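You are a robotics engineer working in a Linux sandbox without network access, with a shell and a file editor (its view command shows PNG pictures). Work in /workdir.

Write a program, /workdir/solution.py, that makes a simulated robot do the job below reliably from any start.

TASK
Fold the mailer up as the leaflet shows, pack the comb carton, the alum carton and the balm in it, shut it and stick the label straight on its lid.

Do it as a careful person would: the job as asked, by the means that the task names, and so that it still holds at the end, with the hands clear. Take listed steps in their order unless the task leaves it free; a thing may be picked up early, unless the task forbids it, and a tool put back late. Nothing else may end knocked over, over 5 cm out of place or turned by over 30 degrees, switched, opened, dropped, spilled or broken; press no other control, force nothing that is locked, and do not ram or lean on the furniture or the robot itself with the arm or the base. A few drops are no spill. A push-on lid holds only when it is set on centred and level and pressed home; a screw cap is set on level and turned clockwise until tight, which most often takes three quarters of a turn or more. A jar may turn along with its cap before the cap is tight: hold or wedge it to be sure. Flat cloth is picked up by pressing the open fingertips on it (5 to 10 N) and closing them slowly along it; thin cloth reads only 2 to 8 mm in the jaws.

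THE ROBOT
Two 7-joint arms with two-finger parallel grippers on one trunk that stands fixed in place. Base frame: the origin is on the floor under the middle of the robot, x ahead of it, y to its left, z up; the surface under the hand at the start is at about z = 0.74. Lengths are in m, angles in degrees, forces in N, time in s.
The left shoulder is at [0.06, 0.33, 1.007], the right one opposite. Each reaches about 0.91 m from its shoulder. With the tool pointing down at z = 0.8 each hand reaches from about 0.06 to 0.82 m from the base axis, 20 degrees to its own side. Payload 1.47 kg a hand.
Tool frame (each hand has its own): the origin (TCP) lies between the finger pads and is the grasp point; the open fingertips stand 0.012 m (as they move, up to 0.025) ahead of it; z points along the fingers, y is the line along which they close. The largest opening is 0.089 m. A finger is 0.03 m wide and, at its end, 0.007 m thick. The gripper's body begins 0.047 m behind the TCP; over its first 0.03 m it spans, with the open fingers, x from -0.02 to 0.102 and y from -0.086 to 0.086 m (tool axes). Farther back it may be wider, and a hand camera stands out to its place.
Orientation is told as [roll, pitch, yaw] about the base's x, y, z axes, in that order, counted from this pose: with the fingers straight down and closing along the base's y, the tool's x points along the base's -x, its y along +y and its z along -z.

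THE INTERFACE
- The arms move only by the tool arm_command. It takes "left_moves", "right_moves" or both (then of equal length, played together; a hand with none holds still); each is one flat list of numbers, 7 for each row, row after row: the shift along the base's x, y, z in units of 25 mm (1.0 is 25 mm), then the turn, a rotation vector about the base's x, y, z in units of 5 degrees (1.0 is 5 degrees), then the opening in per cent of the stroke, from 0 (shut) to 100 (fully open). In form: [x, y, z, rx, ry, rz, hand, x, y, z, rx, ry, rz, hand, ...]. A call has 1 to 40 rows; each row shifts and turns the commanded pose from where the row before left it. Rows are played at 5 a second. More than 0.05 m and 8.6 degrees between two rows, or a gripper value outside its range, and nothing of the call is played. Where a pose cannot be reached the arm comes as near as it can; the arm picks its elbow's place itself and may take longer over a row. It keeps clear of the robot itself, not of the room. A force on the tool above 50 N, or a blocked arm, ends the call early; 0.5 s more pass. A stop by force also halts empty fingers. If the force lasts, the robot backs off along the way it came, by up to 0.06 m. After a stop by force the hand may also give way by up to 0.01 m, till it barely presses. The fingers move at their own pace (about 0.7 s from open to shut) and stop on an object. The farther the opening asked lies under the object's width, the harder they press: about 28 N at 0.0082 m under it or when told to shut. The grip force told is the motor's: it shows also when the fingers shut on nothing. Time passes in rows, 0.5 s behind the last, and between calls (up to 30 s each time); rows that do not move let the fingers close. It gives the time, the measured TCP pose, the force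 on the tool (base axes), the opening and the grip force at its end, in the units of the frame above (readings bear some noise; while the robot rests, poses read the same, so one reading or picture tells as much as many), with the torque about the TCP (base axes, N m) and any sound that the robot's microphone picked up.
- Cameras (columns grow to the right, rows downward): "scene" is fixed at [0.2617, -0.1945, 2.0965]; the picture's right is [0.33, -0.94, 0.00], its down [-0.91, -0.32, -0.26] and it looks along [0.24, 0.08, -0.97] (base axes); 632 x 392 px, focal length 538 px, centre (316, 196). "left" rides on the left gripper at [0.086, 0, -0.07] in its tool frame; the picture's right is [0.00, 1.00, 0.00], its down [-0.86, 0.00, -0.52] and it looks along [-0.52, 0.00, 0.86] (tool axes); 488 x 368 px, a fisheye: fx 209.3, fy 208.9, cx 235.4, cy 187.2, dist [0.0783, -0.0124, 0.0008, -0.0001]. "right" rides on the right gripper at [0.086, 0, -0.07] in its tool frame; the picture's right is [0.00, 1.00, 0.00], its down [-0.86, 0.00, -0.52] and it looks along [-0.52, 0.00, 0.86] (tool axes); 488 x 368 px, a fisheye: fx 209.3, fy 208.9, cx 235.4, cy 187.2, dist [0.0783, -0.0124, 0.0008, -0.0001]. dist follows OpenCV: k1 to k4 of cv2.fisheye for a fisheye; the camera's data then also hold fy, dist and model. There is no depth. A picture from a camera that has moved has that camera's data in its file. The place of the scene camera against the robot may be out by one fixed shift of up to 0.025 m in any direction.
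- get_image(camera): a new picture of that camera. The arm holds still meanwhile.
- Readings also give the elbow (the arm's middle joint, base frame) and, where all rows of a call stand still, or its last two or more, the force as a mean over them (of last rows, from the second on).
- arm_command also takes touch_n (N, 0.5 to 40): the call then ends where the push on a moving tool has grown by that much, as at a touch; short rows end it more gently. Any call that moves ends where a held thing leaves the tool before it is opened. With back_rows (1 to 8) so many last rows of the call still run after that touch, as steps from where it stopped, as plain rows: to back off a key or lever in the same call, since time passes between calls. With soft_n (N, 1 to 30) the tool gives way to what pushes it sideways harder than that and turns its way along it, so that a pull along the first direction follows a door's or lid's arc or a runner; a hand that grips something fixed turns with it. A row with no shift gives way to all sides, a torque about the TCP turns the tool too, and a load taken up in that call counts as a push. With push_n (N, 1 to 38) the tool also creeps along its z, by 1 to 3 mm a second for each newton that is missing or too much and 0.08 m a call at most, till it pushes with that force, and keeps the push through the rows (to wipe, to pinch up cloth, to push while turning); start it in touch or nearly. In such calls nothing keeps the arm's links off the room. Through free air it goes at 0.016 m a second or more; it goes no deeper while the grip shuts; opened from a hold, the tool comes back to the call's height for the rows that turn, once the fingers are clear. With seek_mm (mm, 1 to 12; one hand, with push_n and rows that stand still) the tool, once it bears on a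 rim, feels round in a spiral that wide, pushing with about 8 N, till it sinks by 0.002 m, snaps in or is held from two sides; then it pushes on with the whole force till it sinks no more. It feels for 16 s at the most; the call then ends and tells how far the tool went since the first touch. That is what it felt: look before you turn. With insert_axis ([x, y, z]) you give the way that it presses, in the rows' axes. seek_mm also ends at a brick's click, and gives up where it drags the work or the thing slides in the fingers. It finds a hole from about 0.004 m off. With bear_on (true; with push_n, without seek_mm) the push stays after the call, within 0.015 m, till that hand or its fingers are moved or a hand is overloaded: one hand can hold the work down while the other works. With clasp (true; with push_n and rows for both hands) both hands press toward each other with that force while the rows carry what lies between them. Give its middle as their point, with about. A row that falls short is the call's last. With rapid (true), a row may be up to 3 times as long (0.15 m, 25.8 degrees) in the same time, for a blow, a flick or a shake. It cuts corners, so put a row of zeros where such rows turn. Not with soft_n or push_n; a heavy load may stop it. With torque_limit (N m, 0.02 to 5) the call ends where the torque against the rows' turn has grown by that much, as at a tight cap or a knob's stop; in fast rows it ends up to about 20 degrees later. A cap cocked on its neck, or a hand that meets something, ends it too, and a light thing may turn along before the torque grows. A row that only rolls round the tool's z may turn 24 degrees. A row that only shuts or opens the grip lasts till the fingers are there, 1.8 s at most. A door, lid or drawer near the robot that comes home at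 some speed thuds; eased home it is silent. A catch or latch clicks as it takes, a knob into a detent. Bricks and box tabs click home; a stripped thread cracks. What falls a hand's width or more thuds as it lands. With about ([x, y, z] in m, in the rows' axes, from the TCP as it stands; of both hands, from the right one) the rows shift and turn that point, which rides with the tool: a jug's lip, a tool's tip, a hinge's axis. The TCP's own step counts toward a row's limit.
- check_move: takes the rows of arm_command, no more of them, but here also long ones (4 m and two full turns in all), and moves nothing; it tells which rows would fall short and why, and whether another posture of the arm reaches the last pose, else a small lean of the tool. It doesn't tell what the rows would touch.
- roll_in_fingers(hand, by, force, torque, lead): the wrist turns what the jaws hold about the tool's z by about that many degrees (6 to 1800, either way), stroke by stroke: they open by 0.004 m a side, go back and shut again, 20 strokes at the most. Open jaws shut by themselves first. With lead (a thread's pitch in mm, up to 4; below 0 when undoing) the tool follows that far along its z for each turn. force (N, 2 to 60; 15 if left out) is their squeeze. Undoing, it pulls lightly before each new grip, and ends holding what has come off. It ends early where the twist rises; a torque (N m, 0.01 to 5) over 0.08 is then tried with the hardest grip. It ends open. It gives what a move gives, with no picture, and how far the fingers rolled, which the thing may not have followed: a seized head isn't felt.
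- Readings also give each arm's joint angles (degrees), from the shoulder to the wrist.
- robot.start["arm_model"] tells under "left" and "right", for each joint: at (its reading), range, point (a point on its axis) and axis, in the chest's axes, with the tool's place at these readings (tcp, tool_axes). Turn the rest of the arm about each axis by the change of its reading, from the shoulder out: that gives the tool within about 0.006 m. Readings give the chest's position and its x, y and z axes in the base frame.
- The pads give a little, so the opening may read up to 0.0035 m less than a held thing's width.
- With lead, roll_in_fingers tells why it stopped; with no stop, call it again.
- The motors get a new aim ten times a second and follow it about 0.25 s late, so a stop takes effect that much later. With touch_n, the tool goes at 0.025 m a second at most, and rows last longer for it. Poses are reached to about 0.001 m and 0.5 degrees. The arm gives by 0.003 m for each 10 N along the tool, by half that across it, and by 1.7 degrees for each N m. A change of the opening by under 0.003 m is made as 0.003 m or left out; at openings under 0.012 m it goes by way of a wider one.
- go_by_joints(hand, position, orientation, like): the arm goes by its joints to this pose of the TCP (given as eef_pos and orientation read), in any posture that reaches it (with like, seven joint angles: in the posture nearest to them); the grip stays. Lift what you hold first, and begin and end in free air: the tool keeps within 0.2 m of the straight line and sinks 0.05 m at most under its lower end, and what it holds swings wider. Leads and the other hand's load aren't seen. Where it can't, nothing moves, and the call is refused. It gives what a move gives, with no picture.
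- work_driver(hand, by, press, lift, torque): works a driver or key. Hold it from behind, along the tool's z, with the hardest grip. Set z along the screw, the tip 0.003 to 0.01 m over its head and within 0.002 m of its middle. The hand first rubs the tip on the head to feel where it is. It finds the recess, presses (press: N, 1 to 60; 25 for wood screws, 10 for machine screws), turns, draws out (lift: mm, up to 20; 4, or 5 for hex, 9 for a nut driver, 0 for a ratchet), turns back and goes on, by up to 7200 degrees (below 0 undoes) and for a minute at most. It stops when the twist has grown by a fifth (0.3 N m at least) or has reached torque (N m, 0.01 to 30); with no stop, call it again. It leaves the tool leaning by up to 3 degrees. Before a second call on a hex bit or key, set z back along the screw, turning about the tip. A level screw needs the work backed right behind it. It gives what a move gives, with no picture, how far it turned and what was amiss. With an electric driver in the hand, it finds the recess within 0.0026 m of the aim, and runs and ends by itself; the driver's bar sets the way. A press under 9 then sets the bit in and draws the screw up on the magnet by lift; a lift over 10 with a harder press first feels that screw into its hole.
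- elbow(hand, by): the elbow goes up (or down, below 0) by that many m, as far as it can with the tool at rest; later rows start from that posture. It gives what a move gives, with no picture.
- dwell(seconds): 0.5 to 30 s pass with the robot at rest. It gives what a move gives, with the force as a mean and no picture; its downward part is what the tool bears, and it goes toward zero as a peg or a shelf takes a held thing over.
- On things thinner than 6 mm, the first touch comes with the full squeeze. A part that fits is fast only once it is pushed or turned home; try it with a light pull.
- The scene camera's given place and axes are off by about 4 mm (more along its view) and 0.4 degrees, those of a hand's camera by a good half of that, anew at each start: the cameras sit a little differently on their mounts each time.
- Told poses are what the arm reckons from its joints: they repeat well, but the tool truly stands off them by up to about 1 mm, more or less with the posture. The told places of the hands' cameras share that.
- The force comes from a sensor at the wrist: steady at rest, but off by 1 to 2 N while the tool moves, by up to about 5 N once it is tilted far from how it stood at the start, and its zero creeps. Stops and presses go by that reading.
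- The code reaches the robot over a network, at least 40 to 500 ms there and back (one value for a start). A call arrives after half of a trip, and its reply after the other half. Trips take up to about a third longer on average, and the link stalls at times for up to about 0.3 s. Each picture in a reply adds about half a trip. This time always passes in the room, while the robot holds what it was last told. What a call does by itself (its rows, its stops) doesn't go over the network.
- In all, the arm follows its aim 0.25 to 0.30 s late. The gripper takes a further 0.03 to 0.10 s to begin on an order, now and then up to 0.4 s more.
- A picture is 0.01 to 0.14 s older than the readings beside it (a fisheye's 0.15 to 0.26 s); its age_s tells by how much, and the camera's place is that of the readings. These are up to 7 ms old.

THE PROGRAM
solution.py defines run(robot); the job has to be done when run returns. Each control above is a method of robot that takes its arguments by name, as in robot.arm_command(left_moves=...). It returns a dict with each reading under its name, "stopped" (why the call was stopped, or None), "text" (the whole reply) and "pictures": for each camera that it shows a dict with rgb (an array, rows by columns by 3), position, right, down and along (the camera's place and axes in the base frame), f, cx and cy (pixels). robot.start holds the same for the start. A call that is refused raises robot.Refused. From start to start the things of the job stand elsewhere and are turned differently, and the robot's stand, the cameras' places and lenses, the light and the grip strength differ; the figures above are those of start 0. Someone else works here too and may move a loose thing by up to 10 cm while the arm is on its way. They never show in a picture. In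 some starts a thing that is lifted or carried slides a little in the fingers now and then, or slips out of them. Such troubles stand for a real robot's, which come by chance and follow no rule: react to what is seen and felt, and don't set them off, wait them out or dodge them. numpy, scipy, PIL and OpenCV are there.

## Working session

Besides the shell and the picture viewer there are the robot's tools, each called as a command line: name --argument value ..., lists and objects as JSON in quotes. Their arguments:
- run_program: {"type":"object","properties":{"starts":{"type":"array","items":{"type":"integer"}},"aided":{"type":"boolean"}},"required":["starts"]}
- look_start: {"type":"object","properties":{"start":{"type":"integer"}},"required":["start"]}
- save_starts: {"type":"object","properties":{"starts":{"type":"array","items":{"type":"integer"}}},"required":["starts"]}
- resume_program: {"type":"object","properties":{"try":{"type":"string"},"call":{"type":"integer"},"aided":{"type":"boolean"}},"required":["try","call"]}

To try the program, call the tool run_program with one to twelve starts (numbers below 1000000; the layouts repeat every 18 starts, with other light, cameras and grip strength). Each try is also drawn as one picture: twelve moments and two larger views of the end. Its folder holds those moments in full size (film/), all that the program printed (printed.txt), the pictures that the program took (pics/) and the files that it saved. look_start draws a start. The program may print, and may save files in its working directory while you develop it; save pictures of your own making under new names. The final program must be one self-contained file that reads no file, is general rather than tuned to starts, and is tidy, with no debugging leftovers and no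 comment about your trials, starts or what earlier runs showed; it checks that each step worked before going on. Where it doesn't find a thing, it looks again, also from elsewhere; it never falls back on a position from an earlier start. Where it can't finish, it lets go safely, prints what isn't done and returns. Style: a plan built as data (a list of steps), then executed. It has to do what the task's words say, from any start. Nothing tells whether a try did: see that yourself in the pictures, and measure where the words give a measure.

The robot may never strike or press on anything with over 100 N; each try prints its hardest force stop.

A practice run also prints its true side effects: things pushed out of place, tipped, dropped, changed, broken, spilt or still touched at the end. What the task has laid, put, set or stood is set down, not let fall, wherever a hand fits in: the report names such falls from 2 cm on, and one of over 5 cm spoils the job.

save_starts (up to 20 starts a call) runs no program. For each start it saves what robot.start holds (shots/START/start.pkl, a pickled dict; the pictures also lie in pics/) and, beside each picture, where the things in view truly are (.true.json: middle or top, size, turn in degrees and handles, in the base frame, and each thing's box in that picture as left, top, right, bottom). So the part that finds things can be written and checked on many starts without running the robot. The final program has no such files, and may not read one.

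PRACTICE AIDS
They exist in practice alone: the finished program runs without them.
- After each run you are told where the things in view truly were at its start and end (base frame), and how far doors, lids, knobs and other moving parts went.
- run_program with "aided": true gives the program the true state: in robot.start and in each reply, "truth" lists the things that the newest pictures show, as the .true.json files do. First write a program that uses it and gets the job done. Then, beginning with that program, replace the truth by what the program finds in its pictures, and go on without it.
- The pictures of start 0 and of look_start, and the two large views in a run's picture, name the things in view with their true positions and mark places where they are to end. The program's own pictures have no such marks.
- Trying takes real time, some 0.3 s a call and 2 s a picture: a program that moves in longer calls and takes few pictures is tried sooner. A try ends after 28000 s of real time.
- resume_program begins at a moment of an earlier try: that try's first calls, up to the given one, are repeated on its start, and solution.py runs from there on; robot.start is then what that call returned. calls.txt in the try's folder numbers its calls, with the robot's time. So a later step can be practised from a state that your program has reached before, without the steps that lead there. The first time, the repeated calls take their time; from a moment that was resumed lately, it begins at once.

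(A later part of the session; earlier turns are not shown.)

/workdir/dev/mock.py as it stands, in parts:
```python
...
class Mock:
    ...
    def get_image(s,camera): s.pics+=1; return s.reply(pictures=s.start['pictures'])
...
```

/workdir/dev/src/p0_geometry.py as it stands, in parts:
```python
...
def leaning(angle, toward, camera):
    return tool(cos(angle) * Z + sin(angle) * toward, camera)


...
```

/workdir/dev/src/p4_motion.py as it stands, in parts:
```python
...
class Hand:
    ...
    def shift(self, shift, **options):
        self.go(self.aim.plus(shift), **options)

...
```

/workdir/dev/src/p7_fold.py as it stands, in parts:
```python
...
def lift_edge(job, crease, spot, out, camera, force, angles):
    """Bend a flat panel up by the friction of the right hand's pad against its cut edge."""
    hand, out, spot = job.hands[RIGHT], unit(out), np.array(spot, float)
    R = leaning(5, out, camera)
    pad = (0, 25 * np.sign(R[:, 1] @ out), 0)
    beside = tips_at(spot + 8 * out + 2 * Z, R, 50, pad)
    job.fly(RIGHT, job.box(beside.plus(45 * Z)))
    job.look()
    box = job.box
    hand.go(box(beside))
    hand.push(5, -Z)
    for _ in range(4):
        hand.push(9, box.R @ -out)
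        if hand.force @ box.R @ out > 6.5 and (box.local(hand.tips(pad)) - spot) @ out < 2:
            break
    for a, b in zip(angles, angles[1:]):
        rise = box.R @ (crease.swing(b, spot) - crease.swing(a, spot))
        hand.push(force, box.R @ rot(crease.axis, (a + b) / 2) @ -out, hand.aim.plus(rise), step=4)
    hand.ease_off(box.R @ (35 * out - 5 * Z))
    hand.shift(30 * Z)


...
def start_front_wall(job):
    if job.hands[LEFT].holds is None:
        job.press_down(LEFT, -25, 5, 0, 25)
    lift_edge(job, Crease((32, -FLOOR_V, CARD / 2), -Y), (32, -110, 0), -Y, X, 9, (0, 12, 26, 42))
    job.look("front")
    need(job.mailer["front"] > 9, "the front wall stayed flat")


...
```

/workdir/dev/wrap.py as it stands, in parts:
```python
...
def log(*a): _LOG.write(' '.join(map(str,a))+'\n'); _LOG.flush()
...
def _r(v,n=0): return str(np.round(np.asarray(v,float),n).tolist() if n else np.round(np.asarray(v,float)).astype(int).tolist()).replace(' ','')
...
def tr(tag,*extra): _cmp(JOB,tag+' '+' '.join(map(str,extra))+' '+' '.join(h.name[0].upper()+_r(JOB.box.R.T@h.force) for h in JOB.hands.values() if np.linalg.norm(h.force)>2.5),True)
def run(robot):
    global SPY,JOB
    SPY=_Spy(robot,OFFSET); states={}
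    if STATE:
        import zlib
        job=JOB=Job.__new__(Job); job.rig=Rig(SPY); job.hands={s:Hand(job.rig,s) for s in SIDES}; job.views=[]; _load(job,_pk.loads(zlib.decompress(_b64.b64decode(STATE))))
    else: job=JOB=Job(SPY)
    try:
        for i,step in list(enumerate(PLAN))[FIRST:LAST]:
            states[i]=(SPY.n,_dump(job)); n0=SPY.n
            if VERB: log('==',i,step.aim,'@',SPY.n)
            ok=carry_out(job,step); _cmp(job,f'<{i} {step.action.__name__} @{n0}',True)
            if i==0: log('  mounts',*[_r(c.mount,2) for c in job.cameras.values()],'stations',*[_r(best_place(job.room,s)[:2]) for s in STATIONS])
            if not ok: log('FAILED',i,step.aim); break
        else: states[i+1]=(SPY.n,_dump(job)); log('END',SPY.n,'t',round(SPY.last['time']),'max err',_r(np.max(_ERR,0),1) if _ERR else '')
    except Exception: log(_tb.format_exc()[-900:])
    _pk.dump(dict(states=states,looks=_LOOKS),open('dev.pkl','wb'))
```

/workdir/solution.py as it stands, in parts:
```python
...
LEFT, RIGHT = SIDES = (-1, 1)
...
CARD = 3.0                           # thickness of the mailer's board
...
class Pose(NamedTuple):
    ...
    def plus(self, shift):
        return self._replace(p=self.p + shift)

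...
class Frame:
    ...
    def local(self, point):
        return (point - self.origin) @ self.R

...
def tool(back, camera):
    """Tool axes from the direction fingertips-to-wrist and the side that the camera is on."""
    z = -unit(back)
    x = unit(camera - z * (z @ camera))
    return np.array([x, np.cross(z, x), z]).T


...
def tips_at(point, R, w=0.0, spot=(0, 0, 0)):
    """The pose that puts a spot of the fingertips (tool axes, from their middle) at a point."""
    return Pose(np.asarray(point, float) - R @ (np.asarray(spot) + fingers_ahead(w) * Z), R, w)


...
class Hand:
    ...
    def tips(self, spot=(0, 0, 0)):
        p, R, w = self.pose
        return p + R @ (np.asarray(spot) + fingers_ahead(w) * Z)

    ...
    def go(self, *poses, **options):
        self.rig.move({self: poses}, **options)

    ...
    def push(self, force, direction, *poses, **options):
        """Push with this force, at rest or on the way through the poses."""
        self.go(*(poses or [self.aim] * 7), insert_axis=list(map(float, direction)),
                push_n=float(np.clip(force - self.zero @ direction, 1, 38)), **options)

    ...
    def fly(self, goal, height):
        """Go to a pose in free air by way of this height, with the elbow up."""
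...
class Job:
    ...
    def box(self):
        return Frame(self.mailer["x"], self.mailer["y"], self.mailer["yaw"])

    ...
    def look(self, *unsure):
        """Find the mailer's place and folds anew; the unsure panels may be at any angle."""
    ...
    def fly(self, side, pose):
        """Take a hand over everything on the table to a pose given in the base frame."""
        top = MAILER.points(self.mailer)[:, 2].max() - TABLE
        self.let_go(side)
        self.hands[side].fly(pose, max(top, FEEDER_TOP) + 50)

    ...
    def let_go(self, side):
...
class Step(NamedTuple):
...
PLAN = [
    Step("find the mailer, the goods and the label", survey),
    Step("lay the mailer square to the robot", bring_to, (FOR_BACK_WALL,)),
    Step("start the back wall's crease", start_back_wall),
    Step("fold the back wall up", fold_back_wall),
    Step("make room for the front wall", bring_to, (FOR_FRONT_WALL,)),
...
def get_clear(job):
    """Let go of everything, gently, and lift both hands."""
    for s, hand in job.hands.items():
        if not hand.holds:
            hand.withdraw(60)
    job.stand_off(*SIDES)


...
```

run_program --starts '[17,3]' --aided true

```text
start 17: the program ran to its end; ended at 416 s after 276 calls; force stops 1, the hardest at 50 N; side effects: none; picture: runs/046_start17/film.png
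truly, at the start (base frame, m): mailer middle [0.523, 0.006, 0.741], turned -84.0 degrees; comb carton middle [0.725, 0.213, 0.748], turned 43.0 degrees; mailer inside top [0.527, 0.006, 0.743], turned -84.0 degrees; alum carton middle [0.626, 0.296, 0.748], turned 26.0 degrees; balm middle [0.421, 0.208, 0.748], turned -79.0 degrees; label middle [0.534, -0.373, 0.815], turned -97.0 degrees; mailer left inner wall middle [0.505, 0.192, 0.741], turned to -0.0 degrees (shut 90.0, open 0.0); mailer left wall top middle [0.508, 0.157, 0.741], turned to -0.0 degrees (shut 90.0, open 0.0); mailer left outer wall middle [0.512, 0.121, 0.741], turned to -0.0 degrees (shut 90.0, open 0.0); mailer left front ear middle [0.44, 0.097, 0.741], turned to -0.0 degrees (shut 90.0, open 0.0); mailer left back ear middle [0.587, 0.112, 0.741], turned to 0.0 degrees (shut 90.0, open 0.0); mailer right front ear middle [0.459, -0.1, 0.741], turned to -0.0 degrees (shut 90.0, open 0.0); mailer front wall middle [0.448, -0.002, 0.741], turned to 0.0 degrees (shut 90.0, open 0.0); mailer left lid wing middle [0.662, 0.116, 0.741], turned to 0.0 degrees (shut 90.0, open 0.0); mailer right outer wall middle [0.535, -0.109, 0.741], turned to -0.0 degrees (shut 90.0, open 0.0); mailer right wall top middle [0.539, -0.145, 0.741], turned to -0.0 degrees (shut 90.0, open 0.0)
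truly, at the end (base frame, m): mailer middle [0.489, -0.003, 0.741], turned -87.0 degrees; comb carton middle [0.725, 0.213, 0.748], turned 43.0 degrees; mailer inside top [0.493, -0.003, 0.743], turned -87.0 degrees; alum carton middle [0.626, 0.296, 0.748], turned 26.0 degrees; balm middle [0.419, 0.274, 0.748], turned -79.0 degrees; label middle [0.534, -0.373, 0.815], turned -97.0 degrees; mailer left lid wing middle [0.582, 0.096, 0.832], turned to 0.2 degrees (shut 90.0, open 0.0); mailer right lid wing middle [0.59, -0.094, 0.833], turned to 1.1 degrees (shut 90.0, open 0.0); mailer left inner wall middle [0.481, 0.183, 0.742], turned to 0.1 degrees (shut 90.0, open 0.0); mailer left back ear middle [0.544, 0.098, 0.768], turned to -1.2 degrees (shut 90.0, open 0.0); mailer right inner wall middle [0.498, -0.19, 0.742], turned to -0.0 degrees (shut 90.0, open 0.0); mailer tuck flap middle [0.623, 0.003, 0.895], turned to 0.6 degrees (shut 90.0, open 0.0); mailer left wall top middle [0.482, 0.149, 0.742], turned to -0.2 degrees (shut 90.0, open 0.0); mailer right wall top middle [0.496, -0.155, 0.742], turned to -0.0 degrees (shut 90.0, open 0.0); mailer right back ear middle [0.553, -0.099, 0.768], turned to -1.2 degrees (shut 90.0, open 0.0); mailer left outer wall middle [0.484, 0.113, 0.742], turned to 0.3 degrees (shut 90.0, open 0.0)
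truly, parts that move: mailer left inner wall turns from 90 (shut) to 0 (open) degrees: -0 at the start, -0 to 0.9 on the way, 0.1 at the end; mailer left wall top turns from 90 (shut) to 0 (open) degrees: -0 at the start, -0.8 to -0 on the way, -0.2 at the end; mailer left outer wall turns from 90 (shut) to 0 (open) degrees: -0 at the start, -0.1 to 0.8 on the way, 0.3 at the end; mailer left front ear turns from 90 (shut) to 0 (open) degrees: -0 at the start, -0 to 1.4 on the way, 1.2 at the end; mailer left back ear turns from 90 (shut) to 0 (open) degrees: 0 at the start, -1.3 to 0 on the way, -1.2 at the end; mailer right front ear turns from 90 (shut) to 0 (open) degrees: -0 at the start, -0 to 0.7 on the way, 0.6 at the end; mailer front wall turns from 90 (shut) to 0 (open) degrees: 0 at the start, 0 to 8.4 on the way, 0 at the end; mailer left lid wing turns from 90 (shut) to 0 (open) degrees: 0 at the start, 0 to 0.3 on the way, 0.2 at the end

start 3: the program ran to its end; ended at 176 s after 97 calls; force stops 1, the hardest at 50 N; side effects: none; picture: runs/046_start3/film.png
truly, at the start (base frame, m): mailer middle [0.441, 0.086, 0.741], turned 113.0 degrees; comb carton middle [0.573, 0.385, 0.748], turned 21.0 degrees; mailer inside top [0.438, 0.084, 0.743], turned 113.0 degrees; alum carton middle [0.269, 0.343, 0.748], turned 99.0 degrees; balm middle [0.262, 0.252, 0.748], turned 41.0 degrees; label middle [0.348, -0.236, 0.815], turned -127.0 degrees; mailer left outer wall middle [0.487, -0.021, 0.741], turned to -0.0 degrees (shut 90.0, open 0.0); mailer left wall top middle [0.501, -0.054, 0.741], turned to -0.0 degrees (shut 90.0, open 0.0); mailer left back ear middle [0.411, -0.034, 0.741], turned to 0.0 degrees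 (shut 90.0, open 0.0); mailer left inner wall middle [0.514, -0.086, 0.741], turned to -0.0 degrees (shut 90.0, open 0.0); mailer left front ear middle [0.548, 0.024, 0.741], turned to -0.0 degrees (shut 90.0, open 0.0); mailer left lid wing middle [0.341, -0.06, 0.741], turned to 0.0 degrees (shut 90.0, open 0.0); mailer back wall middle [0.371, 0.056, 0.741], turned to -0.0 degrees (shut 90.0, open 0.0); mailer front wall middle [0.511, 0.115, 0.741], turned to -0.0 degrees (shut 90.0, open 0.0); mailer lid middle [0.303, 0.027, 0.741], turned to -0.0 degrees (shut 90.0, open 0.0); label feeder middle [0.397, -0.273, 0.777], turned -127.0 degrees
truly, at the end (base frame, m): mailer middle [0.332, 0.046, 0.742], turned 159.0 degrees; comb carton middle [0.573, 0.385, 0.748], turned 21.0 degrees; mailer inside top [0.331, 0.042, 0.743], turned 159.0 degrees; alum carton middle [0.269, 0.343, 0.748], turned 99.0 degrees; label middle [0.348, -0.236, 0.815], turned -127.0 degrees; label feeder middle [0.397, -0.273, 0.777], turned -127.0 degrees; mailer left lid wing middle [0.367, -0.128, 0.742], turned to 0.3 degrees (shut 90.0, open 0.0); mailer front wall middle [0.36, 0.116, 0.742], turned to 0.1 degrees (shut 90.0, open 0.0); mailer left front ear middle [0.451, 0.079, 0.742], turned to 0.1 degrees (shut 90.0, open 0.0); mailer left back ear middle [0.397, -0.06, 0.742], turned to 0.5 degrees (shut 90.0, open 0.0); mailer right front ear middle [0.268, 0.151, 0.742], turned to 0.0 degrees (shut 90.0, open 0.0); mailer tuck flap middle [0.252, -0.16, 0.742], turned to 0.0 degrees (shut 90.0, open 0.0); mailer lid middle [0.277, -0.095, 0.742], turned to 0.0 degrees (shut 90.0, open 0.0); mailer back wall middle [0.305, -0.025, 0.741], turned to 0.0 degrees (shut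 90.0, open 0.0); mailer left outer wall middle [0.44, 0.003, 0.742], turned to 0.1 degrees (shut 90.0, open 0.0); mailer left wall top middle [0.474, -0.01, 0.742], turned to -0.0 degrees (shut 90.0, open 0.0)
truly, parts that move: mailer left outer wall turns from 90 (shut) to 0 (open) degrees: -0 at the start, -0 to 0.1 on the way, 0.1 at the end; mailer left wall top turns from 90 (shut) to 0 (open) degrees: -0 at the start, -0 to -0 on the way, -0 at the end; mailer left back ear turns from 90 (shut) to 0 (open) degrees: 0 at the start, 0 to 0.5 on the way, 0.5 at the end; mailer left inner wall turns from 90 (shut) to 0 (open) degrees: -0 at the start, -0 to -0 on the way, -0 at the end; mailer left front ear turns from 90 (shut) to 0 (open) degrees: -0 at the start, -0 to 0.1 on the way, 0.1 at the end; mailer left lid wing turns from 90 (shut) to 0 (open) degrees: 0 at the start, 0 to 0.3 on the way, 0.3 at the end; mailer back wall turns from 90 (shut) to 0 (open) degrees: -0 at the start, -0 to -0 on the way, 0 at the end; mailer front wall turns from 90 (shut) to 0 (open) degrees: -0 at the start, -0 to 0.1 on the way, 0.1 at the end
```

```bash
cd /workdir/dev; ./last 2 220
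```

```text
# 046_start17
== 0 find the mailer, the goods and the label @ 0
  found comb [-2,3,1]
  found alum [-1,0,1]
  found balm [0,0,0]
  found label [1,-1,0]
  38 <0 survey @0 [524,5,-84] err [1.1,-0.8,-0.1]
  mounts [-0.01,3.12,-4.57,0.03,0.21,0.13] [-1.01,0.62,1.64,-0.0,-0.45,0.37] stations [440,0] [485,0] [465,0]
== 1 lay the mailer square to the robot @ 38
  found balm [0,0,0]
  found balm [0,0,0]
  aside balm [420,274]
  62 dragged  L[-2,2,11] [524,5,-84] err [60.7,-3.4,-0.1]
   stop 65 stopped in row 2 (left hand): the held thing left the tool; the commanded pose is now the 
  drag to [440,0,-90] via [442,3,-87] got [460,5,-83]
  80 dragged  L[0,3,7] [460,5,-83] err [9.8,2.3,2.6]
   stop 82 stopped in row 1 (left hand): the force on the tool passed its limit at 50 N (the readings
  NEED 82 stopped in row 1 (left hand): the force on the tool passed its limit at 50 N (the readings are from after the stop); the commanded pose is now the measured one < let_go:770 grip:639 go:630 move:589
     l [441,0,767] [0,0,147] F [0,0,0] w 0.0 q [28,25,12,120,-9,35,14]
     r [440,-191,1004] [0,-15,90] F [0,0,0] w 0.0 q [25,-17,-11,130,13,64,99]
     ["left joints allow a turn about the tool's z of: [220.0, -210.0]", 'stopped in row 1 (left hand): the force on the tool passed its limit at 50 N (the readings are from after the stop); the commanded pose is now the
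PRINT Trying to lay the mailer square to the robot: stopped in row 1 (left hand): the force on the tool passed its limit at 50 N (the readings are from after the stop); the commanded pose is now the measured one.
  90 <1 bring_to @38 [440,0,-90] err [-7.0,-2.0,-4.0]
== 2 start the back wall's crease @ 90
  116 look 156/0 [449,-1,-86] err [-0.3,-1.8,-0.3] bw=13/14
  NEED 116 the back wall stayed flat < <module>:74 run:1580 carry_out:1477 start_back_wall:1020
     l [446,16,769] [0,-12,-86] F [-7,4,24] w 0.0 q [21,22,16,130,8,22,122]
     r [574,-82,904] [5,0,74] F [0,0,0] w 49.9 q [30,25,-7,93,7,65,127]
     ['taken']
PRINT Trying to start the back wall's crease: the back wall stayed flat.
  129 look 258/12 [449,1,-86] err [-0.7,-0.7,-0.3] bw=14/2 tilt14
   stop 141 stopped in row 3 (right hand): the held thing left the tool; the commanded pose is now the
  150 <2 start_back_wall @90 [450,-1,-87] err [0.6,-1.2,0.3]
== 3 fold the back wall up @ 150
  161 look 176/0 [451,0,-86] err [1.7,-0.7,0.9]
  167 look 62/0 [449,-1,-87] err [0.3,-2.0,0.2]
  174 look 207/0 [449,-1,-87] err [1.3,-2.0,0.2] bw=64/66
  174 <3 fold_back_wall @150 [449,-1,-87] err [1.3,-2.0,0.2]
== 4 make room for the front wall @ 174
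   stop 175 stopped in row 3 (left hand): the held thing left the tool; the commanded pose is now the 
   stop 177 stopped in row 2 (left hand): the held thing left the tool; the commanded pose is now the 
  187 dragged  L[0,-5,10] [452,-1,-88] err [-18.3,1.3,2.1] bw=60/63
  drag to [485,0,-90] via [485,0,-90] got [472,-2,-90]
  204 dragged  L[1,-3,8] [472,-2,-90] err [-7.4,-0.0,0.3]
  drag to [485,0,-90] via [485,0,-90] got [481,-2,-90]
  210 <4 bring_to @174 [481,-2,-90] err [0.9,-1.0,0.1]
== 5 start the front wall's crease @ 210
  223 look 139/5 [482,-4,-90] err [1.1,-1.9,0.1] bw=60/65
  235 look 96/3 [487,-2,-89] err [0.9,0.6,0.2] fw=0/-6 bw=59/64
  NEED 235 the front wall stayed flat < <module>:74 run:1580 carry_out:1477 start_front_wall:1053
     l [491,11,769] [1,-12,-90] F [-2,4,25] w 0.0 q [17,28,18,120,3,26,120]
     r [402,-35,824] [-5,0,90] F [0,0,0] w 49.6 q [-1,11,42,134,-18,35,146]
     ['taken']
PRINT Trying to start the front wall's crease: the front wall stayed flat.
  256 look 139/5 [486,-5,-89] err [1.2,-1.8,0.3] bw=59/66
  268 look 146/5 [492,-6,-87] err [1.3,-1.8,-0.3] bw=59/68
  NEED 268 the front wall stayed flat < <module>:74 run:1580 carry_out:1477 start_front_wall:1053
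     l [496,9,769] [1,-12,-89] F [-2,2,24] w 0.0 q [16,28,19,120,2,26,122]
     r [409,-39,824] [-5,0,91] F [0,0,0] w 49.6 q [1,10,39,134,-17,35,142]
     ['taken']
PRINT Trying to start the front wall's crease: the front wall stayed flat.
  276 <5 start_front_wall @210 [492,-6,-87] err [3.3,-2.8,-0.3] bw=59/68
FAILED 5 start the front wall's crease
# 046_start3
== 0 find the mailer, the goods and the label @ 0
  found comb [-1,0,1]
  found alum [-1,-2,0]
  found balm [0,-1,0]
  found label [2,-2,1]
  38 <0 survey @0 [441,86,114] err [0.3,-0.0,0.5]
  mounts [-1.21,2.91,-3.54,0.03,-0.57,0.51] [0.54,1.45,-5.56,-0.08,-0.23,0.57] stations [320,0] [455,0] [425,55]
== 1 lay the mailer square to the robot @ 38
  found balm [0,1,0]
  found balm [-1,2,0]
  aside balm [372,330]
  63 dragged  L[1,-4,11] [441,86,113] err [111.0,38.1,-45.6]
   stop 64 stopped in row 3 (left hand): the held thing left the tool; the commanded pose is now the 
   stop 65 stopped in row 1 (left hand): the force on the tool passed its limit at 50 N (the readings
  NEED 65 stopped in row 1 (left hand): the force on the tool passed its limit at 50 N (the readings are from after the stop); the commanded pose is now the measured one < let_go:770 grip:639 go:630 move:589
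     l [321,-1,767] [0,0,-132] F [0,0,0] w 0.0 q [70,14,-17,139,9,28,94]
     r [421,-114,1003] [0,-15,90] F [0,0,0] w 0.0 q [35,-16,-9,130,12,60,110]
     ["left joints allow a turn about the tool's z of: [320.0, -120.0]", 'stopped in row 1 (left hand): the force on the tool passed its limit at 50 N (the readings are from after the stop); the commanded pose is now the
PRINT Trying to lay the mailer square to the robot: stopped in row 1 (left hand): the force on the tool passed its limit at 50 N (the readings are from after the stop); the commanded pose is now the measured one.
   stop 66 stopped in row 2 (left hand): the held thing left the tool; the commanded pose is now the 
  75 <1 bring_to @38 [320,0,-90] err [-12.0,-46.0,111.0]
== 2 start the back wall's crease @ 75
  80 look 9/152 [320,0,-90] err [-12.0,-46.0,111.0]
PRINT Trying to start the back wall's crease: the mailer does not look as expected.
  91 look 9/154 [320,0,-90] err [-12.0,-46.0,111.0]
PRINT Trying to start the back wall's crease: the mailer does not look as expected.
  97 <2 start_back_wall @75 [320,0,-90] err [-12.0,-46.0,111.0]
FAILED 2 start the back wall's crease
```

```bash
cd /workdir/dev; cat st1.py | cut -c1-330; grep -h -A1 "dragged" $(find ../runs/0[0-3]* -name log.txt) | cut -c1-100 | sort | uniq -c | head; grep -n "def leave" -A6 lib.py | cut -c1-250; grep -n "def hold" -A8 *.py | cut -c1-260 | head -30
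```

```text
def start(b):
    for h in H: b.home(h)
    b.pic('scene'); M=b.frame(); N=Frame(M.c+[-40,0,0],-92); R=tool(Z,Y); h='left'
    b.fly(h,M.W([0,0,6],R,88),860); b.go(h,*[STILL]*8,push_n=8); b.st('on')
    b.go(h,(b.p[h]+N.c-M.c,rot(Z,N.yaw-M.yaw)@b.R[h],None),step=10,ang=3); b.leave(h,[0,0,30]); b.st('dragged')
def edge_lift(b,M,h,G,p,out,N,A,cam,name,down=4):
    w=50; out=unit(out); R=tool(out*sind(5)+Z*cosd(5),cam); off=np.array([0,w/2*np.sign(R[:,1]@out),0])
    edge=lambda:np.round(M.inv(b.tip(h,off)),1).tolist()
    p=np.array(p,float); b.fly(h,M.W(p+8*out+3*Z,R,w,off),850)
    b.go(h,*[STILL]*8,push_n=down,insert_axis=[0,0,-1]); b.st(f'table {edge()}')
    for k in range(4):
        b.go(h,*[STILL]*6,push_n=9,insert_axis=list(M.R@-out)); b.st(f'push {edge()}')
        if b.F(h)@M.R@out>6.5 and (np.array(edge())-p)@out<2: break
    for a,c in zip(A,A[1:]):
        b.by(h,M.R@(G.turn(c,p)-G.turn(a,p)),step=4,push_n=N,insert_axis=list(M.R@rot(G.ax,(a+c)/2)@-out)); b.st(f'up {c} {edge()}'); need(b.ang(name)>c/5)
    b.leave(h,M.R@(out*35-Z*5))
def front(b):
    b.pic('scene'); M=b.frame(); h='right'
    RL=tool([-.6,-.06,.8],[0,1,0])
    press(b,M,'left',(-5,33),RL,25); b.st('held','scene'); M=b.frame()
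    G=Hinge([32,-43.5,1.5],-Y)
    edge_lift(b,M,h,G,[32,-110,0],-Y,9,[0,12,26,42],X,'fw'); b.st('rel'); need(b.ang('fw')>8); M=b.frame()
    R=tool([0,-sind(35),cosd(35)],X)
    b.go(h,*[M.W(p,R,26,(0,13,0)) for p in [[32,-125,20],[32,-125,6],[32,-107,6]]+[G.at(t,66.5)+[0,4,-6] for t in (20,30,45,60,75)]]); b.st('75')
    b.by(h,M.R@[0,-65,-20]); b.st('rel'); need(b.ang('fw')>25)
    M=b.frame()
    G=Hinge([45,-43.5,1.5],-Y)
    def W(t): a=np.interp(t,[0,40,90,140],[60,55,15,0]); return shove(M,G,t,57.5,tool([.2,-sind(a),cosd(a)],Y))
    b.fly(h,M.W([40,-125,20],tool([.1,-sind(45),cosd(45)],Y),0,(15,0,0)),860)
    b.go(h,*[W(t) for t in span(30,155)],STILL); b.st('over')
    b.go(h,*[W(t) for t in span(155,75,10)]); b.by(h,[0,0,80]); b.st('rel')
    b.leave('left',[0,0,30]); b.by('left',[0,0,100])
def back(b):
    h='right'; b.fly(h,(np.array([400,-270,1000.]),b.R[h],0)); b.st('','scene'); M=b.frame()
    RL=tool([-.2,0,1],-X)
    press(b,M,'left',(-25,-2),RL,25); b.st('held','scene'); M=b.frame()
    G=Hinge([0,43.5,1.5],Y)
    edge_lift(b,M,h,G,[90,180.6,0],[.337,.941,0],6,[0,10,25,42,60],[.941,-.337,0],'bw',7); b.st('rel'); need(b.ang('bw')>10)
def WB(t):
    G=Hinge([50,43.5,1.5],Y); R=tool([sind(38),0,cosd(38)],Y); r=np.interp(t,[90,125],[168,110])
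    return O.W(G.at(t,r,np.interp(t,[0,40,88],[30,26,1.5])),R,0,(-15,np.interp(t,[90,105],[-7,7]),0))
def back2(b):
    h='right'; M=b.frame(); W=lambda t:M.T(WB(t)); p=W(14)
    b.fly(h,(p[0]+M.R@[45,0,0],p[1],0),900); b.go(h,p); b.st('under')
    b.go(h,*[W(t) for t in span(14,76)],STILL); b.st('76')
    b.go(h,*[W(t) for t in span(76,30,10)]); b.st('rel')
    b.leave('left',[0,0,30]); b.by('left',[0,0,70]); M=b.frame()
    press(b,M,'left',(-190,0),tool([-.15,0,1],-X),25,52); b.st('held'); M=b.frame()
    for a,c in ((30,90),(90,120),(120,143)):
        b.go(h,*[W(t) for t in span(a,c)],STILL); b.st(f'{c}')
    b.go(h,*[W(t) for t in span(143,60,10)]); b.st('rel')
    b.by(h,M.R@[60,0,20]); b.leave('left',[0,0,30]); b.by('left',[0,0,100]); b.st('done','scene'); b.say()
      1 == front from call 7
      1 dragged [496, 5, 742, -88, 0] 
77:    def leave(s,h,d):
78-        s.last=s.r.arm_command(**{h+'_moves':[float(x) for x in [*(np.array(d)/25/3),0,0,0,min(100,s.w[h]/.888)]*3]}); s.seen(s.last); s.sync(h)
79-    def grip(s,h,w): return s.go(h,(None,None,w))
80-    def fly(s,h,W,z=None):
81-        """transit: up to z, across with unwrapped twist, down"""
82-        p,R,w=W; z=max(s.p[h][2],p[2]) if z is None else z
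83-        (a,t0),(c,t1)=split(s.R[h],h,s.p[h]),split(R,h,p); n=int(abs(t1-t0)/30)+2
st5.py:2:def hold(b,s):
st5.py-3-    h=H[s>0]; M=b.frame(); b.fly(h,M.T(lifted(Wtop(s,10),[s*30,-20,40])),1010); b.go(h,M.T(Wtop(s,10))); b.go(h,M.T(Wtop(s,-6)),touch_n=3,step=1); b.bear(h,18); b.st('hold')
st5.py-4-def unhold(b,s): h=H[s>0]; b.leave(h,[0,0,15]); b.by(h,b.R[h][:,2]*-70)
st5.py-5-def pick(b,name,width,lean):
st5.py-6-    h='left'; b.pic('scene'); t=b.T[name]; c=np.array(t['centre'])*1000
st5.py-7-    d=rot(Z,t['yaw'])@X if name!='balm' else Y
st5.py-8-    if d[1]<0: d=-d
st5.py-9-    R=tool(Z*cosd(lean)+d*sind(lean),d); G=Frame(c,0)
st5.py-10-    M=b.frame(); b.go(h,(M.P([M.inv(b.p[h])[0],-50,160]),None,None),(M.P([-270,-50,160]),None,None)); b.fly(h,(M.P([-270,M.inv(c)[1]/2,120]),R,width+22))
```

```bash
cd /workdir/dev; for f in $(grep -l "up 12" $(find ../runs/0[0-4]* -name log.txt)); do echo $f; grep -B4 -A4 "up 12" $f | cut -c1-170; done | head -60
```

```text
../runs/020_start17/log.txt
held [525, 5, 741, -84, 0]  L[-5.3, -8.5, 24.7]
table [32.4, -116.8, 0.3] [526, 5, 741, -84, 0]  L[-4.6, -7.3, 24.0] R[1.6, -1.2, 4.5]
push [31.4, -108.4, 0.2] [526, 5, 741, -84, 0]  L[-4.3, -7.1, 23.8] R[-0.3, -3.5, 4.5]
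push [31.6, -106.0, 0.2] [526, 5, 741, -84, 0]  L[-3.9, -6.3, 23.3] R[1.9, -8.6, 5.3]
up 12 [33.2, -103.2, 9.6] [528, 4, 741, -84, 0] fw=8 L[-2.5, -4.9, 23.7] R[0.7, -6.3, -1.8]
up 26 [33.9, -97.3, 23.6] [530, 4, 741, -84, 0] fw=21 L[-1.7, -2.5, 23.8] R[2.3, -9.4, -1.0]
up 42 [34.0, -86.6, 40.7] [530, 4, 741, -84, 0] fw=39 L[-1.1, -1.6, 24.6] R[3.3, -9.6, 3.1]
rel [530, 4, 741, -84, 0] fw=14 L[-1.1, -1.9, 24.9] R[0.4, -0.2, -0.5]
75 [530, 4, 742, -84, 0] fw=75 L[-1.6, -2.4, 25.6] R[1.1, -3.8, -2.6]
../runs/021_start17/log.txt
held [497, 4, 741, -88, 0]  L[-5.8, -7.9, 24.5] R[0.5, -0.4, -0.5]
table [31.5, -117.5, 0.3] [497, 4, 741, -88, 0]  L[-4.9, -6.9, 24.0] R[1.8, -1.7, 4.1]
push [30.8, -108.9, 0.3] [497, 4, 741, -88, 0]  L[-4.7, -6.5, 23.7] R[-0.1, -3.6, 5.4]
push [30.8, -106.5, 0.2] [497, 4, 741, -88, 0]  L[-4.4, -6.0, 23.5] R[0.5, -8.2, 5.0]
up 12 [32.8, -103.7, 10.0] [500, 3, 743, -87, 2] fw=5 bw=2 L[-3.5, -4.2, 24.1] R[2.0, -6.6, -1.3]
up 26 [33.3, -98.5, 23.3] [502, 3, 744, -87, 3] fw=13 bw=3 L[-2.4, -1.2, 24.4] R[2.0, -11.0, -0.3]
up 42 [33.2, -86.8, 40.8] [503, 3, 742, -87, 0] fw=38 L[-1.9, -0.2, 23.5] R[3.1, -7.9, 0.9]
rel [503, 3, 741, -87, 0] fw=14 L[-1.8, -0.1, 23.8] R[0.4, -0.2, -0.5]
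75 [503, 3, 744, -87, 4] fw=70 bw=4 L[-2.2, -0.3, 24.6] R[1.6, -4.4, -0.6]
```

```bash
cd /workdir/dev; python - <<'E'
p='wrap.py'; s=open(p).read()
s=s.replace("def run(robot):\n    global","def pk(tag,*extra): SPY.get_image(camera='scene'); m=SPY.T['mailer']; tr(tag,*extra,'T',_r([m['centre'][0]*1000,m['centre'][1]*1000,m['yaw']],1))\ndef run(robot):\n    global")
open(p,'w').write(s)
p='mk'; s=open(p).read()
s=s.replace("open('/workdir/solution.py','w')","    if 'exp' in o: src+='\\n'+open('/workdir/dev/'+o['exp']).read()\nopen('/workdir/solution.py','w')")
open(p,'w').write(s)
p='src/p7_fold.py'; s=open(p).read()
s=s.replace("""hand.aim.plus(rise), step=4)
""","""hand.aim.plus(rise), step=4)
        pk('up', b, _r(box.local(hand.tips(pad)),1))
""").replace("""        if hand.force @ box.R @ out""","""        pk('in', _r(box.local(hand.tips(pad)),1))
        if hand.force @ box.R @ out""")
open(p,'w').write(s)
E
cat > s/e1.py <<'E'
def exp(job):
    hand=job.hands[LEFT]
    try: start_front_wall(job)
    except Trouble as t: log(t)
    get_clear(job)
    for N,step,dv in ((3,12,-30),(20,12,30),(10,2,-30),(10,30,30)):
        job.look(); box=job.box
        pose=tips_at((0,4,CARD+1.5),tool(Z,-X),14)
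        job.fly(LEFT,box(pose.plus(85*Z))); hand.go(box(pose)); hand.push(N,-Z); pk('on',N,step)
        for k in range(2):
            hand.push(N,-Z,hand.aim.plus(dv*X),step=step); pk('moved',_r(hand.pose.p,1))
        hand.holds='press'; job.let_go(LEFT)
PLAN[5]=Step('exp',exp)
E
./mk run=046_start17 first=5 last=6 tries=1 exp=s/e1.py
```

```text
resume 046_start17 210
```

resume_program --try "046_start17" --call 210 --aided true

```text
start 17: the program ran to its end; ended at 394 s after 56 calls; force stops 3, the hardest at 50 N; side effects: none; picture: runs/047_start17/film.png
truly, at the start (base frame, m): mailer middle [0.523, 0.006, 0.741], turned -84.0 degrees; comb carton middle [0.725, 0.213, 0.748], turned 43.0 degrees; mailer inside top [0.527, 0.006, 0.743], turned -84.0 degrees; alum carton middle [0.626, 0.296, 0.748], turned 26.0 degrees; balm middle [0.421, 0.208, 0.748], turned -79.0 degrees; label middle [0.534, -0.373, 0.815], turned -97.0 degrees; mailer left inner wall middle [0.505, 0.192, 0.741], turned to -0.0 degrees (shut 90.0, open 0.0); mailer left wall top middle [0.508, 0.157, 0.741], turned to -0.0 degrees (shut 90.0, open 0.0); mailer left outer wall middle [0.512, 0.121, 0.741], turned to -0.0 degrees (shut 90.0, open 0.0); mailer left front ear middle [0.44, 0.097, 0.741], turned to -0.0 degrees (shut 90.0, open 0.0); mailer left back ear middle [0.587, 0.112, 0.741], turned to 0.0 degrees (shut 90.0, open 0.0); mailer right front ear middle [0.459, -0.1, 0.741], turned to -0.0 degrees (shut 90.0, open 0.0); mailer front wall middle [0.448, -0.002, 0.741], turned to 0.0 degrees (shut 90.0, open 0.0); mailer left lid wing middle [0.662, 0.116, 0.741], turned to 0.0 degrees (shut 90.0, open 0.0); mailer right outer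 wall middle [0.535, -0.109, 0.741], turned to -0.0 degrees (shut 90.0, open 0.0); mailer right wall top middle [0.539, -0.145, 0.741], turned to -0.0 degrees (shut 90.0, open 0.0)
truly, at the end (base frame, m): mailer middle [0.484, -0.008, 0.741], turned -89.0 degrees; comb carton middle [0.725, 0.213, 0.748], turned 43.0 degrees; mailer inside top [0.488, -0.008, 0.743], turned -89.0 degrees; alum carton middle [0.626, 0.296, 0.748], turned 26.0 degrees; balm middle [0.419, 0.274, 0.748], turned -79.0 degrees; label middle [0.534, -0.373, 0.815], turned -97.0 degrees; mailer left lid wing middle [0.581, 0.09, 0.831], turned to 0.2 degrees (shut 90.0, open 0.0); mailer right lid wing middle [0.584, -0.101, 0.832], turned to 1.2 degrees (shut 90.0, open 0.0); mailer right inner wall middle [0.488, -0.194, 0.742], turned to 0.0 degrees (shut 90.0, open 0.0); mailer left inner wall middle [0.48, 0.179, 0.742], turned to 0.1 degrees (shut 90.0, open 0.0); mailer right wall top middle [0.487, -0.159, 0.742], turned to 0.0 degrees (shut 90.0, open 0.0); mailer left wall top middle [0.48, 0.144, 0.742], turned to -0.1 degrees (shut 90.0, open 0.0); mailer right back ear middle [0.546, -0.105, 0.767], turned to -1.2 degrees (shut 90.0, open 0.0); mailer left back ear middle [0.542, 0.092, 0.767], turned to -1.2 degrees (shut 90.0, open 0.0); mailer right outer wall middle [0.486, -0.124, 0.742], turned to 0.2 degrees (shut 90.0, open 0.0); mailer left outer wall middle [0.481, 0.108, 0.742], turned to 0.0 degrees (shut 90.0, open 0.0)
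truly, parts that move: mailer left inner wall turns from 90 (shut) to 0 (open) degrees: -0 at the start, -0 to 0.9 on the way, 0.1 at the end; mailer left wall top turns from 90 (shut) to 0 (open) degrees: -0 at the start, -0.8 to -0 on the way, -0.1 at the end; mailer left outer wall turns from 90 (shut) to 0 (open) degrees: -0 at the start, -0.1 to 0.5 on the way, 0 at the end; mailer left front ear turns from 90 (shut) to 0 (open) degrees: -0 at the start, -0 to 1.4 on the way, 1.3 at the end; mailer left back ear turns from 90 (shut) to 0 (open) degrees: 0 at the start, -1.3 to 0 on the way, -1.2 at the end; mailer right front ear turns from 90 (shut) to 0 (open) degrees: -0 at the start, -0 to 0.7 on the way, 0.6 at the end; mailer front wall turns from 90 (shut) to 0 (open) degrees: 0 at the start, 0 to 0.4 on the way, 0.1 at the end; mailer left lid wing turns from 90 (shut) to 0 (open) degrees: 0 at the start, 0 to 0.3 on the way, 0.2 at the end
```

```bash
cd /workdir/dev; ./last 1 200
```

```text
# 047_start17
  215 look 292/4 [481,-2,-90] err [0.5,-0.9,0.0] bw=60/60
  223 look 141/5 [482,-4,-90] err [1.3,-1.7,0.1] bw=60/65
  227 in [32.3,-107.9,0.4] T [482.0,-2.0,-90.0] L[-5,-5,24] R[2,-7,5] [482,-4,-90] err [0.3,-1.7,0.1] bw=60/65
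   stop 228 stopped in row 3 (left hand): the force on the tool passed its limit at 50 N (the readings
  NEED 228 stopped in row 3 (left hand): the force on the tool passed its limit at 50 N (the readings are from after the stop); the commanded pose is now the measured one < lift_edge:1010 push:643 go:
     l [489,11,769] [1,-12,-90] F [0,1,3] w 0.0 q [17,27,18,121,4,26,119]
     r [399,-37,765] [-5,0,90] F [0,0,0] w 49.9 q [3,20,36,135,-32,29,156]
     ["right joints allow a turn about the tool's z of: [90.0, -350.0]", 'stopped in row 3 (left hand): the force on the tool passed its limit at 50 N (the readings are from after the stop); the comma
stopped in row 3 (left hand): the force on the tool passed its limit at 50 N (the readings are from after the stop); the commanded pose is now the measured one
  244 on 3 12 T [485.0,-3.0,-89.0] L[-1,-1,3] [485,-3,-89] err [0.3,-0.4,-0.4]
  246 moved [458.4,-3.3,767.5] T [479.0,-4.0,-89.0] L[0,1,3] [485,-3,-89] err [6.3,0.6,-0.4]
  248 moved [428.0,-3.0,767.7] T [472.0,-5.0,-89.0] L[-1,1,2] [485,-3,-89] err [13.3,1.6,-0.4]
  259 on 20 12 T [473.0,-5.0,-89.0] L[-5,-6,20] [473,-5,-89] err [-0.0,-0.0,-0.3]
   stop 260 stopped in row 3 (left hand): the force on the tool passed its limit at 50 N (the readings
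  NEED 260 stopped in row 3 (left hand): the force on the tool passed its limit at 50 N (the readings are from after the stop); the commanded pose is now the measured one < exp:1600 push:643 go:630 mo
     l [492,-9,768] [0,0,-90] F [-1,2,4] w 13.9 q [21,33,18,109,-15,41,138]
     r [462,-200,1003] [0,-15,90] F [1,0,0] w 0.0 q [-10,-13,19,126,21,66,90]
     ["left joints allow a turn about the tool's z of: [340.0, -80.0]", 'stopped in row 3 (left hand): the force on the tool passed its limit at 50 N (the readings are from after the stop); the comman
PRINT Trying to exp: stopped in row 3 (left hand): the force on the tool passed its limit at 50 N (the readings are from after the stop); the commanded pose is now the measured one.
  266 <5 exp @210 [473,-5,-89] err [-11.0,3.0,-0.3]
FAILED 5 exp
```

```bash
cd /workdir/dev; cat > s/e1.py <<'E'
def exp(job):
    hand=job.hands[LEFT]
    for N,R,w,spot,d in ((20,tool(Z,-X),14,(0,0,0),-X),(20,tool(Z,-X),14,(0,0,0),Y),(20,leaning(25,-X,-X),0,(15,0,0),X),(20,leaning(25,-X,-X),0,(15,0,0),-Y)):
        job.look(); box=job.box
        pose=tips_at((0,0,CARD+1.5),R,w,spot)
        job.fly(LEFT,box(pose.plus(85*Z))); hand.go(box(pose)); hand.push(N,-Z); pk('on',N,_r(hand.pose.p,1))
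        o=[]
        try:
            for k in range(6):
                hand.shift(d*4); o.append(_r(hand.force,1))
        except Trouble as t: log(str(t)[:60])
        log(*o); pk('moved',_r(hand.pose.p,1))
        hand.holds='press'; job.let_go(LEFT)
PLAN[5]=Step('exp',exp)
E
./mk run=046_start17 first=5 last=6 tries=1 exp=s/e1.py
```

```text
resume 046_start17 210
```

resume_program --try "046_start17" --call 210 --aided true

```text
start 17: the program ran to its end; ended at 397 s after 72 calls; force stops 0; side effects: none; picture: runs/048_start17/film.png
truly, at the start (base frame, m): mailer middle [0.523, 0.006, 0.741], turned -84.0 degrees; comb carton middle [0.725, 0.213, 0.748], turned 43.0 degrees; mailer inside top [0.527, 0.006, 0.743], turned -84.0 degrees; alum carton middle [0.626, 0.296, 0.748], turned 26.0 degrees; balm middle [0.421, 0.208, 0.748], turned -79.0 degrees; label middle [0.534, -0.373, 0.815], turned -97.0 degrees; mailer left inner wall middle [0.505, 0.192, 0.741], turned to -0.0 degrees (shut 90.0, open 0.0); mailer left wall top middle [0.508, 0.157, 0.741], turned to -0.0 degrees (shut 90.0, open 0.0); mailer left outer wall middle [0.512, 0.121, 0.741], turned to -0.0 degrees (shut 90.0, open 0.0); mailer left front ear middle [0.44, 0.097, 0.741], turned to -0.0 degrees (shut 90.0, open 0.0); mailer left back ear middle [0.587, 0.112, 0.741], turned to 0.0 degrees (shut 90.0, open 0.0); mailer right front ear middle [0.459, -0.1, 0.741], turned to -0.0 degrees (shut 90.0, open 0.0); mailer front wall middle [0.448, -0.002, 0.741], turned to 0.0 degrees (shut 90.0, open 0.0); mailer left lid wing middle [0.662, 0.116, 0.741], turned to 0.0 degrees (shut 90.0, open 0.0); mailer right outer wall middle [0.535,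 -0.109, 0.741], turned to -0.0 degrees (shut 90.0, open 0.0); mailer right wall top middle [0.539, -0.145, 0.741], turned to -0.0 degrees (shut 90.0, open 0.0)
truly, at the end (base frame, m): mailer middle [0.491, -0.009, 0.741], turned -90.0 degrees; comb carton middle [0.725, 0.213, 0.748], turned 43.0 degrees; mailer inside top [0.495, -0.009, 0.743], turned -90.0 degrees; alum carton middle [0.626, 0.296, 0.748], turned 26.0 degrees; label middle [0.534, -0.373, 0.815], turned -97.0 degrees; mailer back wall middle [0.552, -0.009, 0.769], turned to 57.6 degrees (shut 90.0, open 0.0); mailer lid middle [0.591, -0.008, 0.832], turned to -0.0 degrees (shut 90.0, open 0.0); mailer left back ear middle [0.55, 0.09, 0.767], turned to -1.2 degrees (shut 90.0, open 0.0); mailer left lid wing middle [0.59, 0.087, 0.831], turned to 0.2 degrees (shut 90.0, open 0.0); mailer front wall middle [0.415, -0.009, 0.742], turned to 0.2 degrees (shut 90.0, open 0.0); mailer left outer wall middle [0.49, 0.107, 0.742], turned to 0.0 degrees (shut 90.0, open 0.0); mailer left front ear middle [0.416, 0.089, 0.742], turned to 1.2 degrees (shut 90.0, open 0.0); mailer tuck flap middle [0.629, -0.008, 0.892], turned to 0.6 degrees (shut 90.0, open 0.0); mailer right lid wing middle [0.591, -0.104, 0.831], turned to 1.2 degrees (shut 90.0, open 0.0); mailer right back ear middle [0.552, -0.107, 0.767], turned to -1.2 degrees (shut 90.0, open 0.0); mailer left wall top middle [0.49, 0.143, 0.742], turned to -0.1 degrees (shut 90.0, open 0.0)
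truly, parts that move: mailer left inner wall turns from 90 (shut) to 0 (open) degrees: -0 at the start, -0 to -0 on the way, -0 at the end; mailer left wall top turns from 90 (shut) to 0 (open) degrees: -0 at the start, -0.1 to -0 on the way, -0.1 at the end; mailer left outer wall turns from 90 (shut) to 0 (open) degrees: -0 at the start, -0 to 0.3 on the way, 0 at the end; mailer left front ear turns from 90 (shut) to 0 (open) degrees: -0 at the start, -0 to 1.3 on the way, 1.2 at the end; mailer left back ear turns from 90 (shut) to 0 (open) degrees: 0 at the start, -1.3 to 0 on the way, -1.2 at the end; mailer right front ear turns from 90 (shut) to 0 (open) degrees: -0 at the start, -0 to 0.7 on the way, 0.6 at the end; mailer front wall turns from 90 (shut) to 0 (open) degrees: 0 at the start, 0 to 0.2 on the way, 0.2 at the end; mailer left lid wing turns from 90 (shut) to 0 (open) degrees: 0 at the start, 0 to 0.2 on the way, 0.2 at the end
```

```bash
cd /workdir/dev; ./last 1 200
```

```text
# 048_start17
  213 look 289/4 [481,-2,-90] err [0.7,-0.9,0.1] bw=60/60
  218 on 20 [482.4,-3.0,767.4] T [481.0,-2.0,-90.0] L[-6,-5,20] [481,-2,-90] err [-0.3,0.1,0.1]
[0.9,2.6,16.8] [5.2,1.9,14.1] [5.0,2.5,14.8] [5.7,1.6,13.1] [5.4,1.7,14.1] [5.7,1.9,14.1]
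  225 moved [465.2,-2.9,767.1] T [471.0,-3.0,-90.0] L[-2,6,14] [481,-2,-90] err [9.7,1.1,0.1]
   stop 226 stopped in row 3 (left hand): the held thing left the tool; the commanded pose is now the 
  236 on 20 [467.7,-3.3,767.2] T [466.0,-3.0,-90.0] L[-6,-6,20] [467,-3,-89] err [0.6,0.1,0.5]
[-4.4,-0.8,16.8] [-2.0,-4.7,14.2] [-1.4,-5.0,13.5] [-1.6,-3.8,14.5] [-1.2,-5.7,13.9] [-1.1,-6.0,14.5]
  243 moved [468.5,13.9,767.6] T [469.0,8.0,-90.0] L[6,-1,14] [467,-3,-89] err [-2.4,-10.9,0.5]
   stop 244 stopped in row 3 (left hand): the held thing left the tool; the commanded pose is now the 
  254 on 20 [470.4,7.5,770.3] T [468.0,13.0,-90.0] L[-4,-6,20] [469,12,-90] err [1.0,-1.4,0.1]
[-7.6,2.9,20.1] [-7.0,1.4,18.7] [-7.4,1.5,18.8] [-8.1,1.5,19.5] [-7.7,2.1,19.2] [-7.9,1.6,18.9]
  261 moved [492.7,5.6,770.4] T [486.0,9.0,-90.0] L[-2,-8,19] [469,12,-90] err [-17.0,2.6,0.1]
  272 on 20 [489.1,6.2,770.2] T [487.0,10.0,-90.0] L[-5,-7,20] [487,10,-90] err [0.5,0.0,0.0]
[-5.2,6.8,19.3] [-3.6,6.4,18.7] [-1.9,7.6,17.6] [-1.8,7.2,17.3] [-1.6,7.4,17.2] [-0.4,6.5,17.0]
  279 moved [494.0,-14.3,770.4] T [493.0,-7.0,-90.0] L[-7,0,17] [487,10,-90] err [-5.5,17.0,0.0]
  282 <5 exp @210 [487,10,-90] err [-3.5,19.0,0.0]
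END 282 t 397 max err [17.0,19.0,0.5]
```

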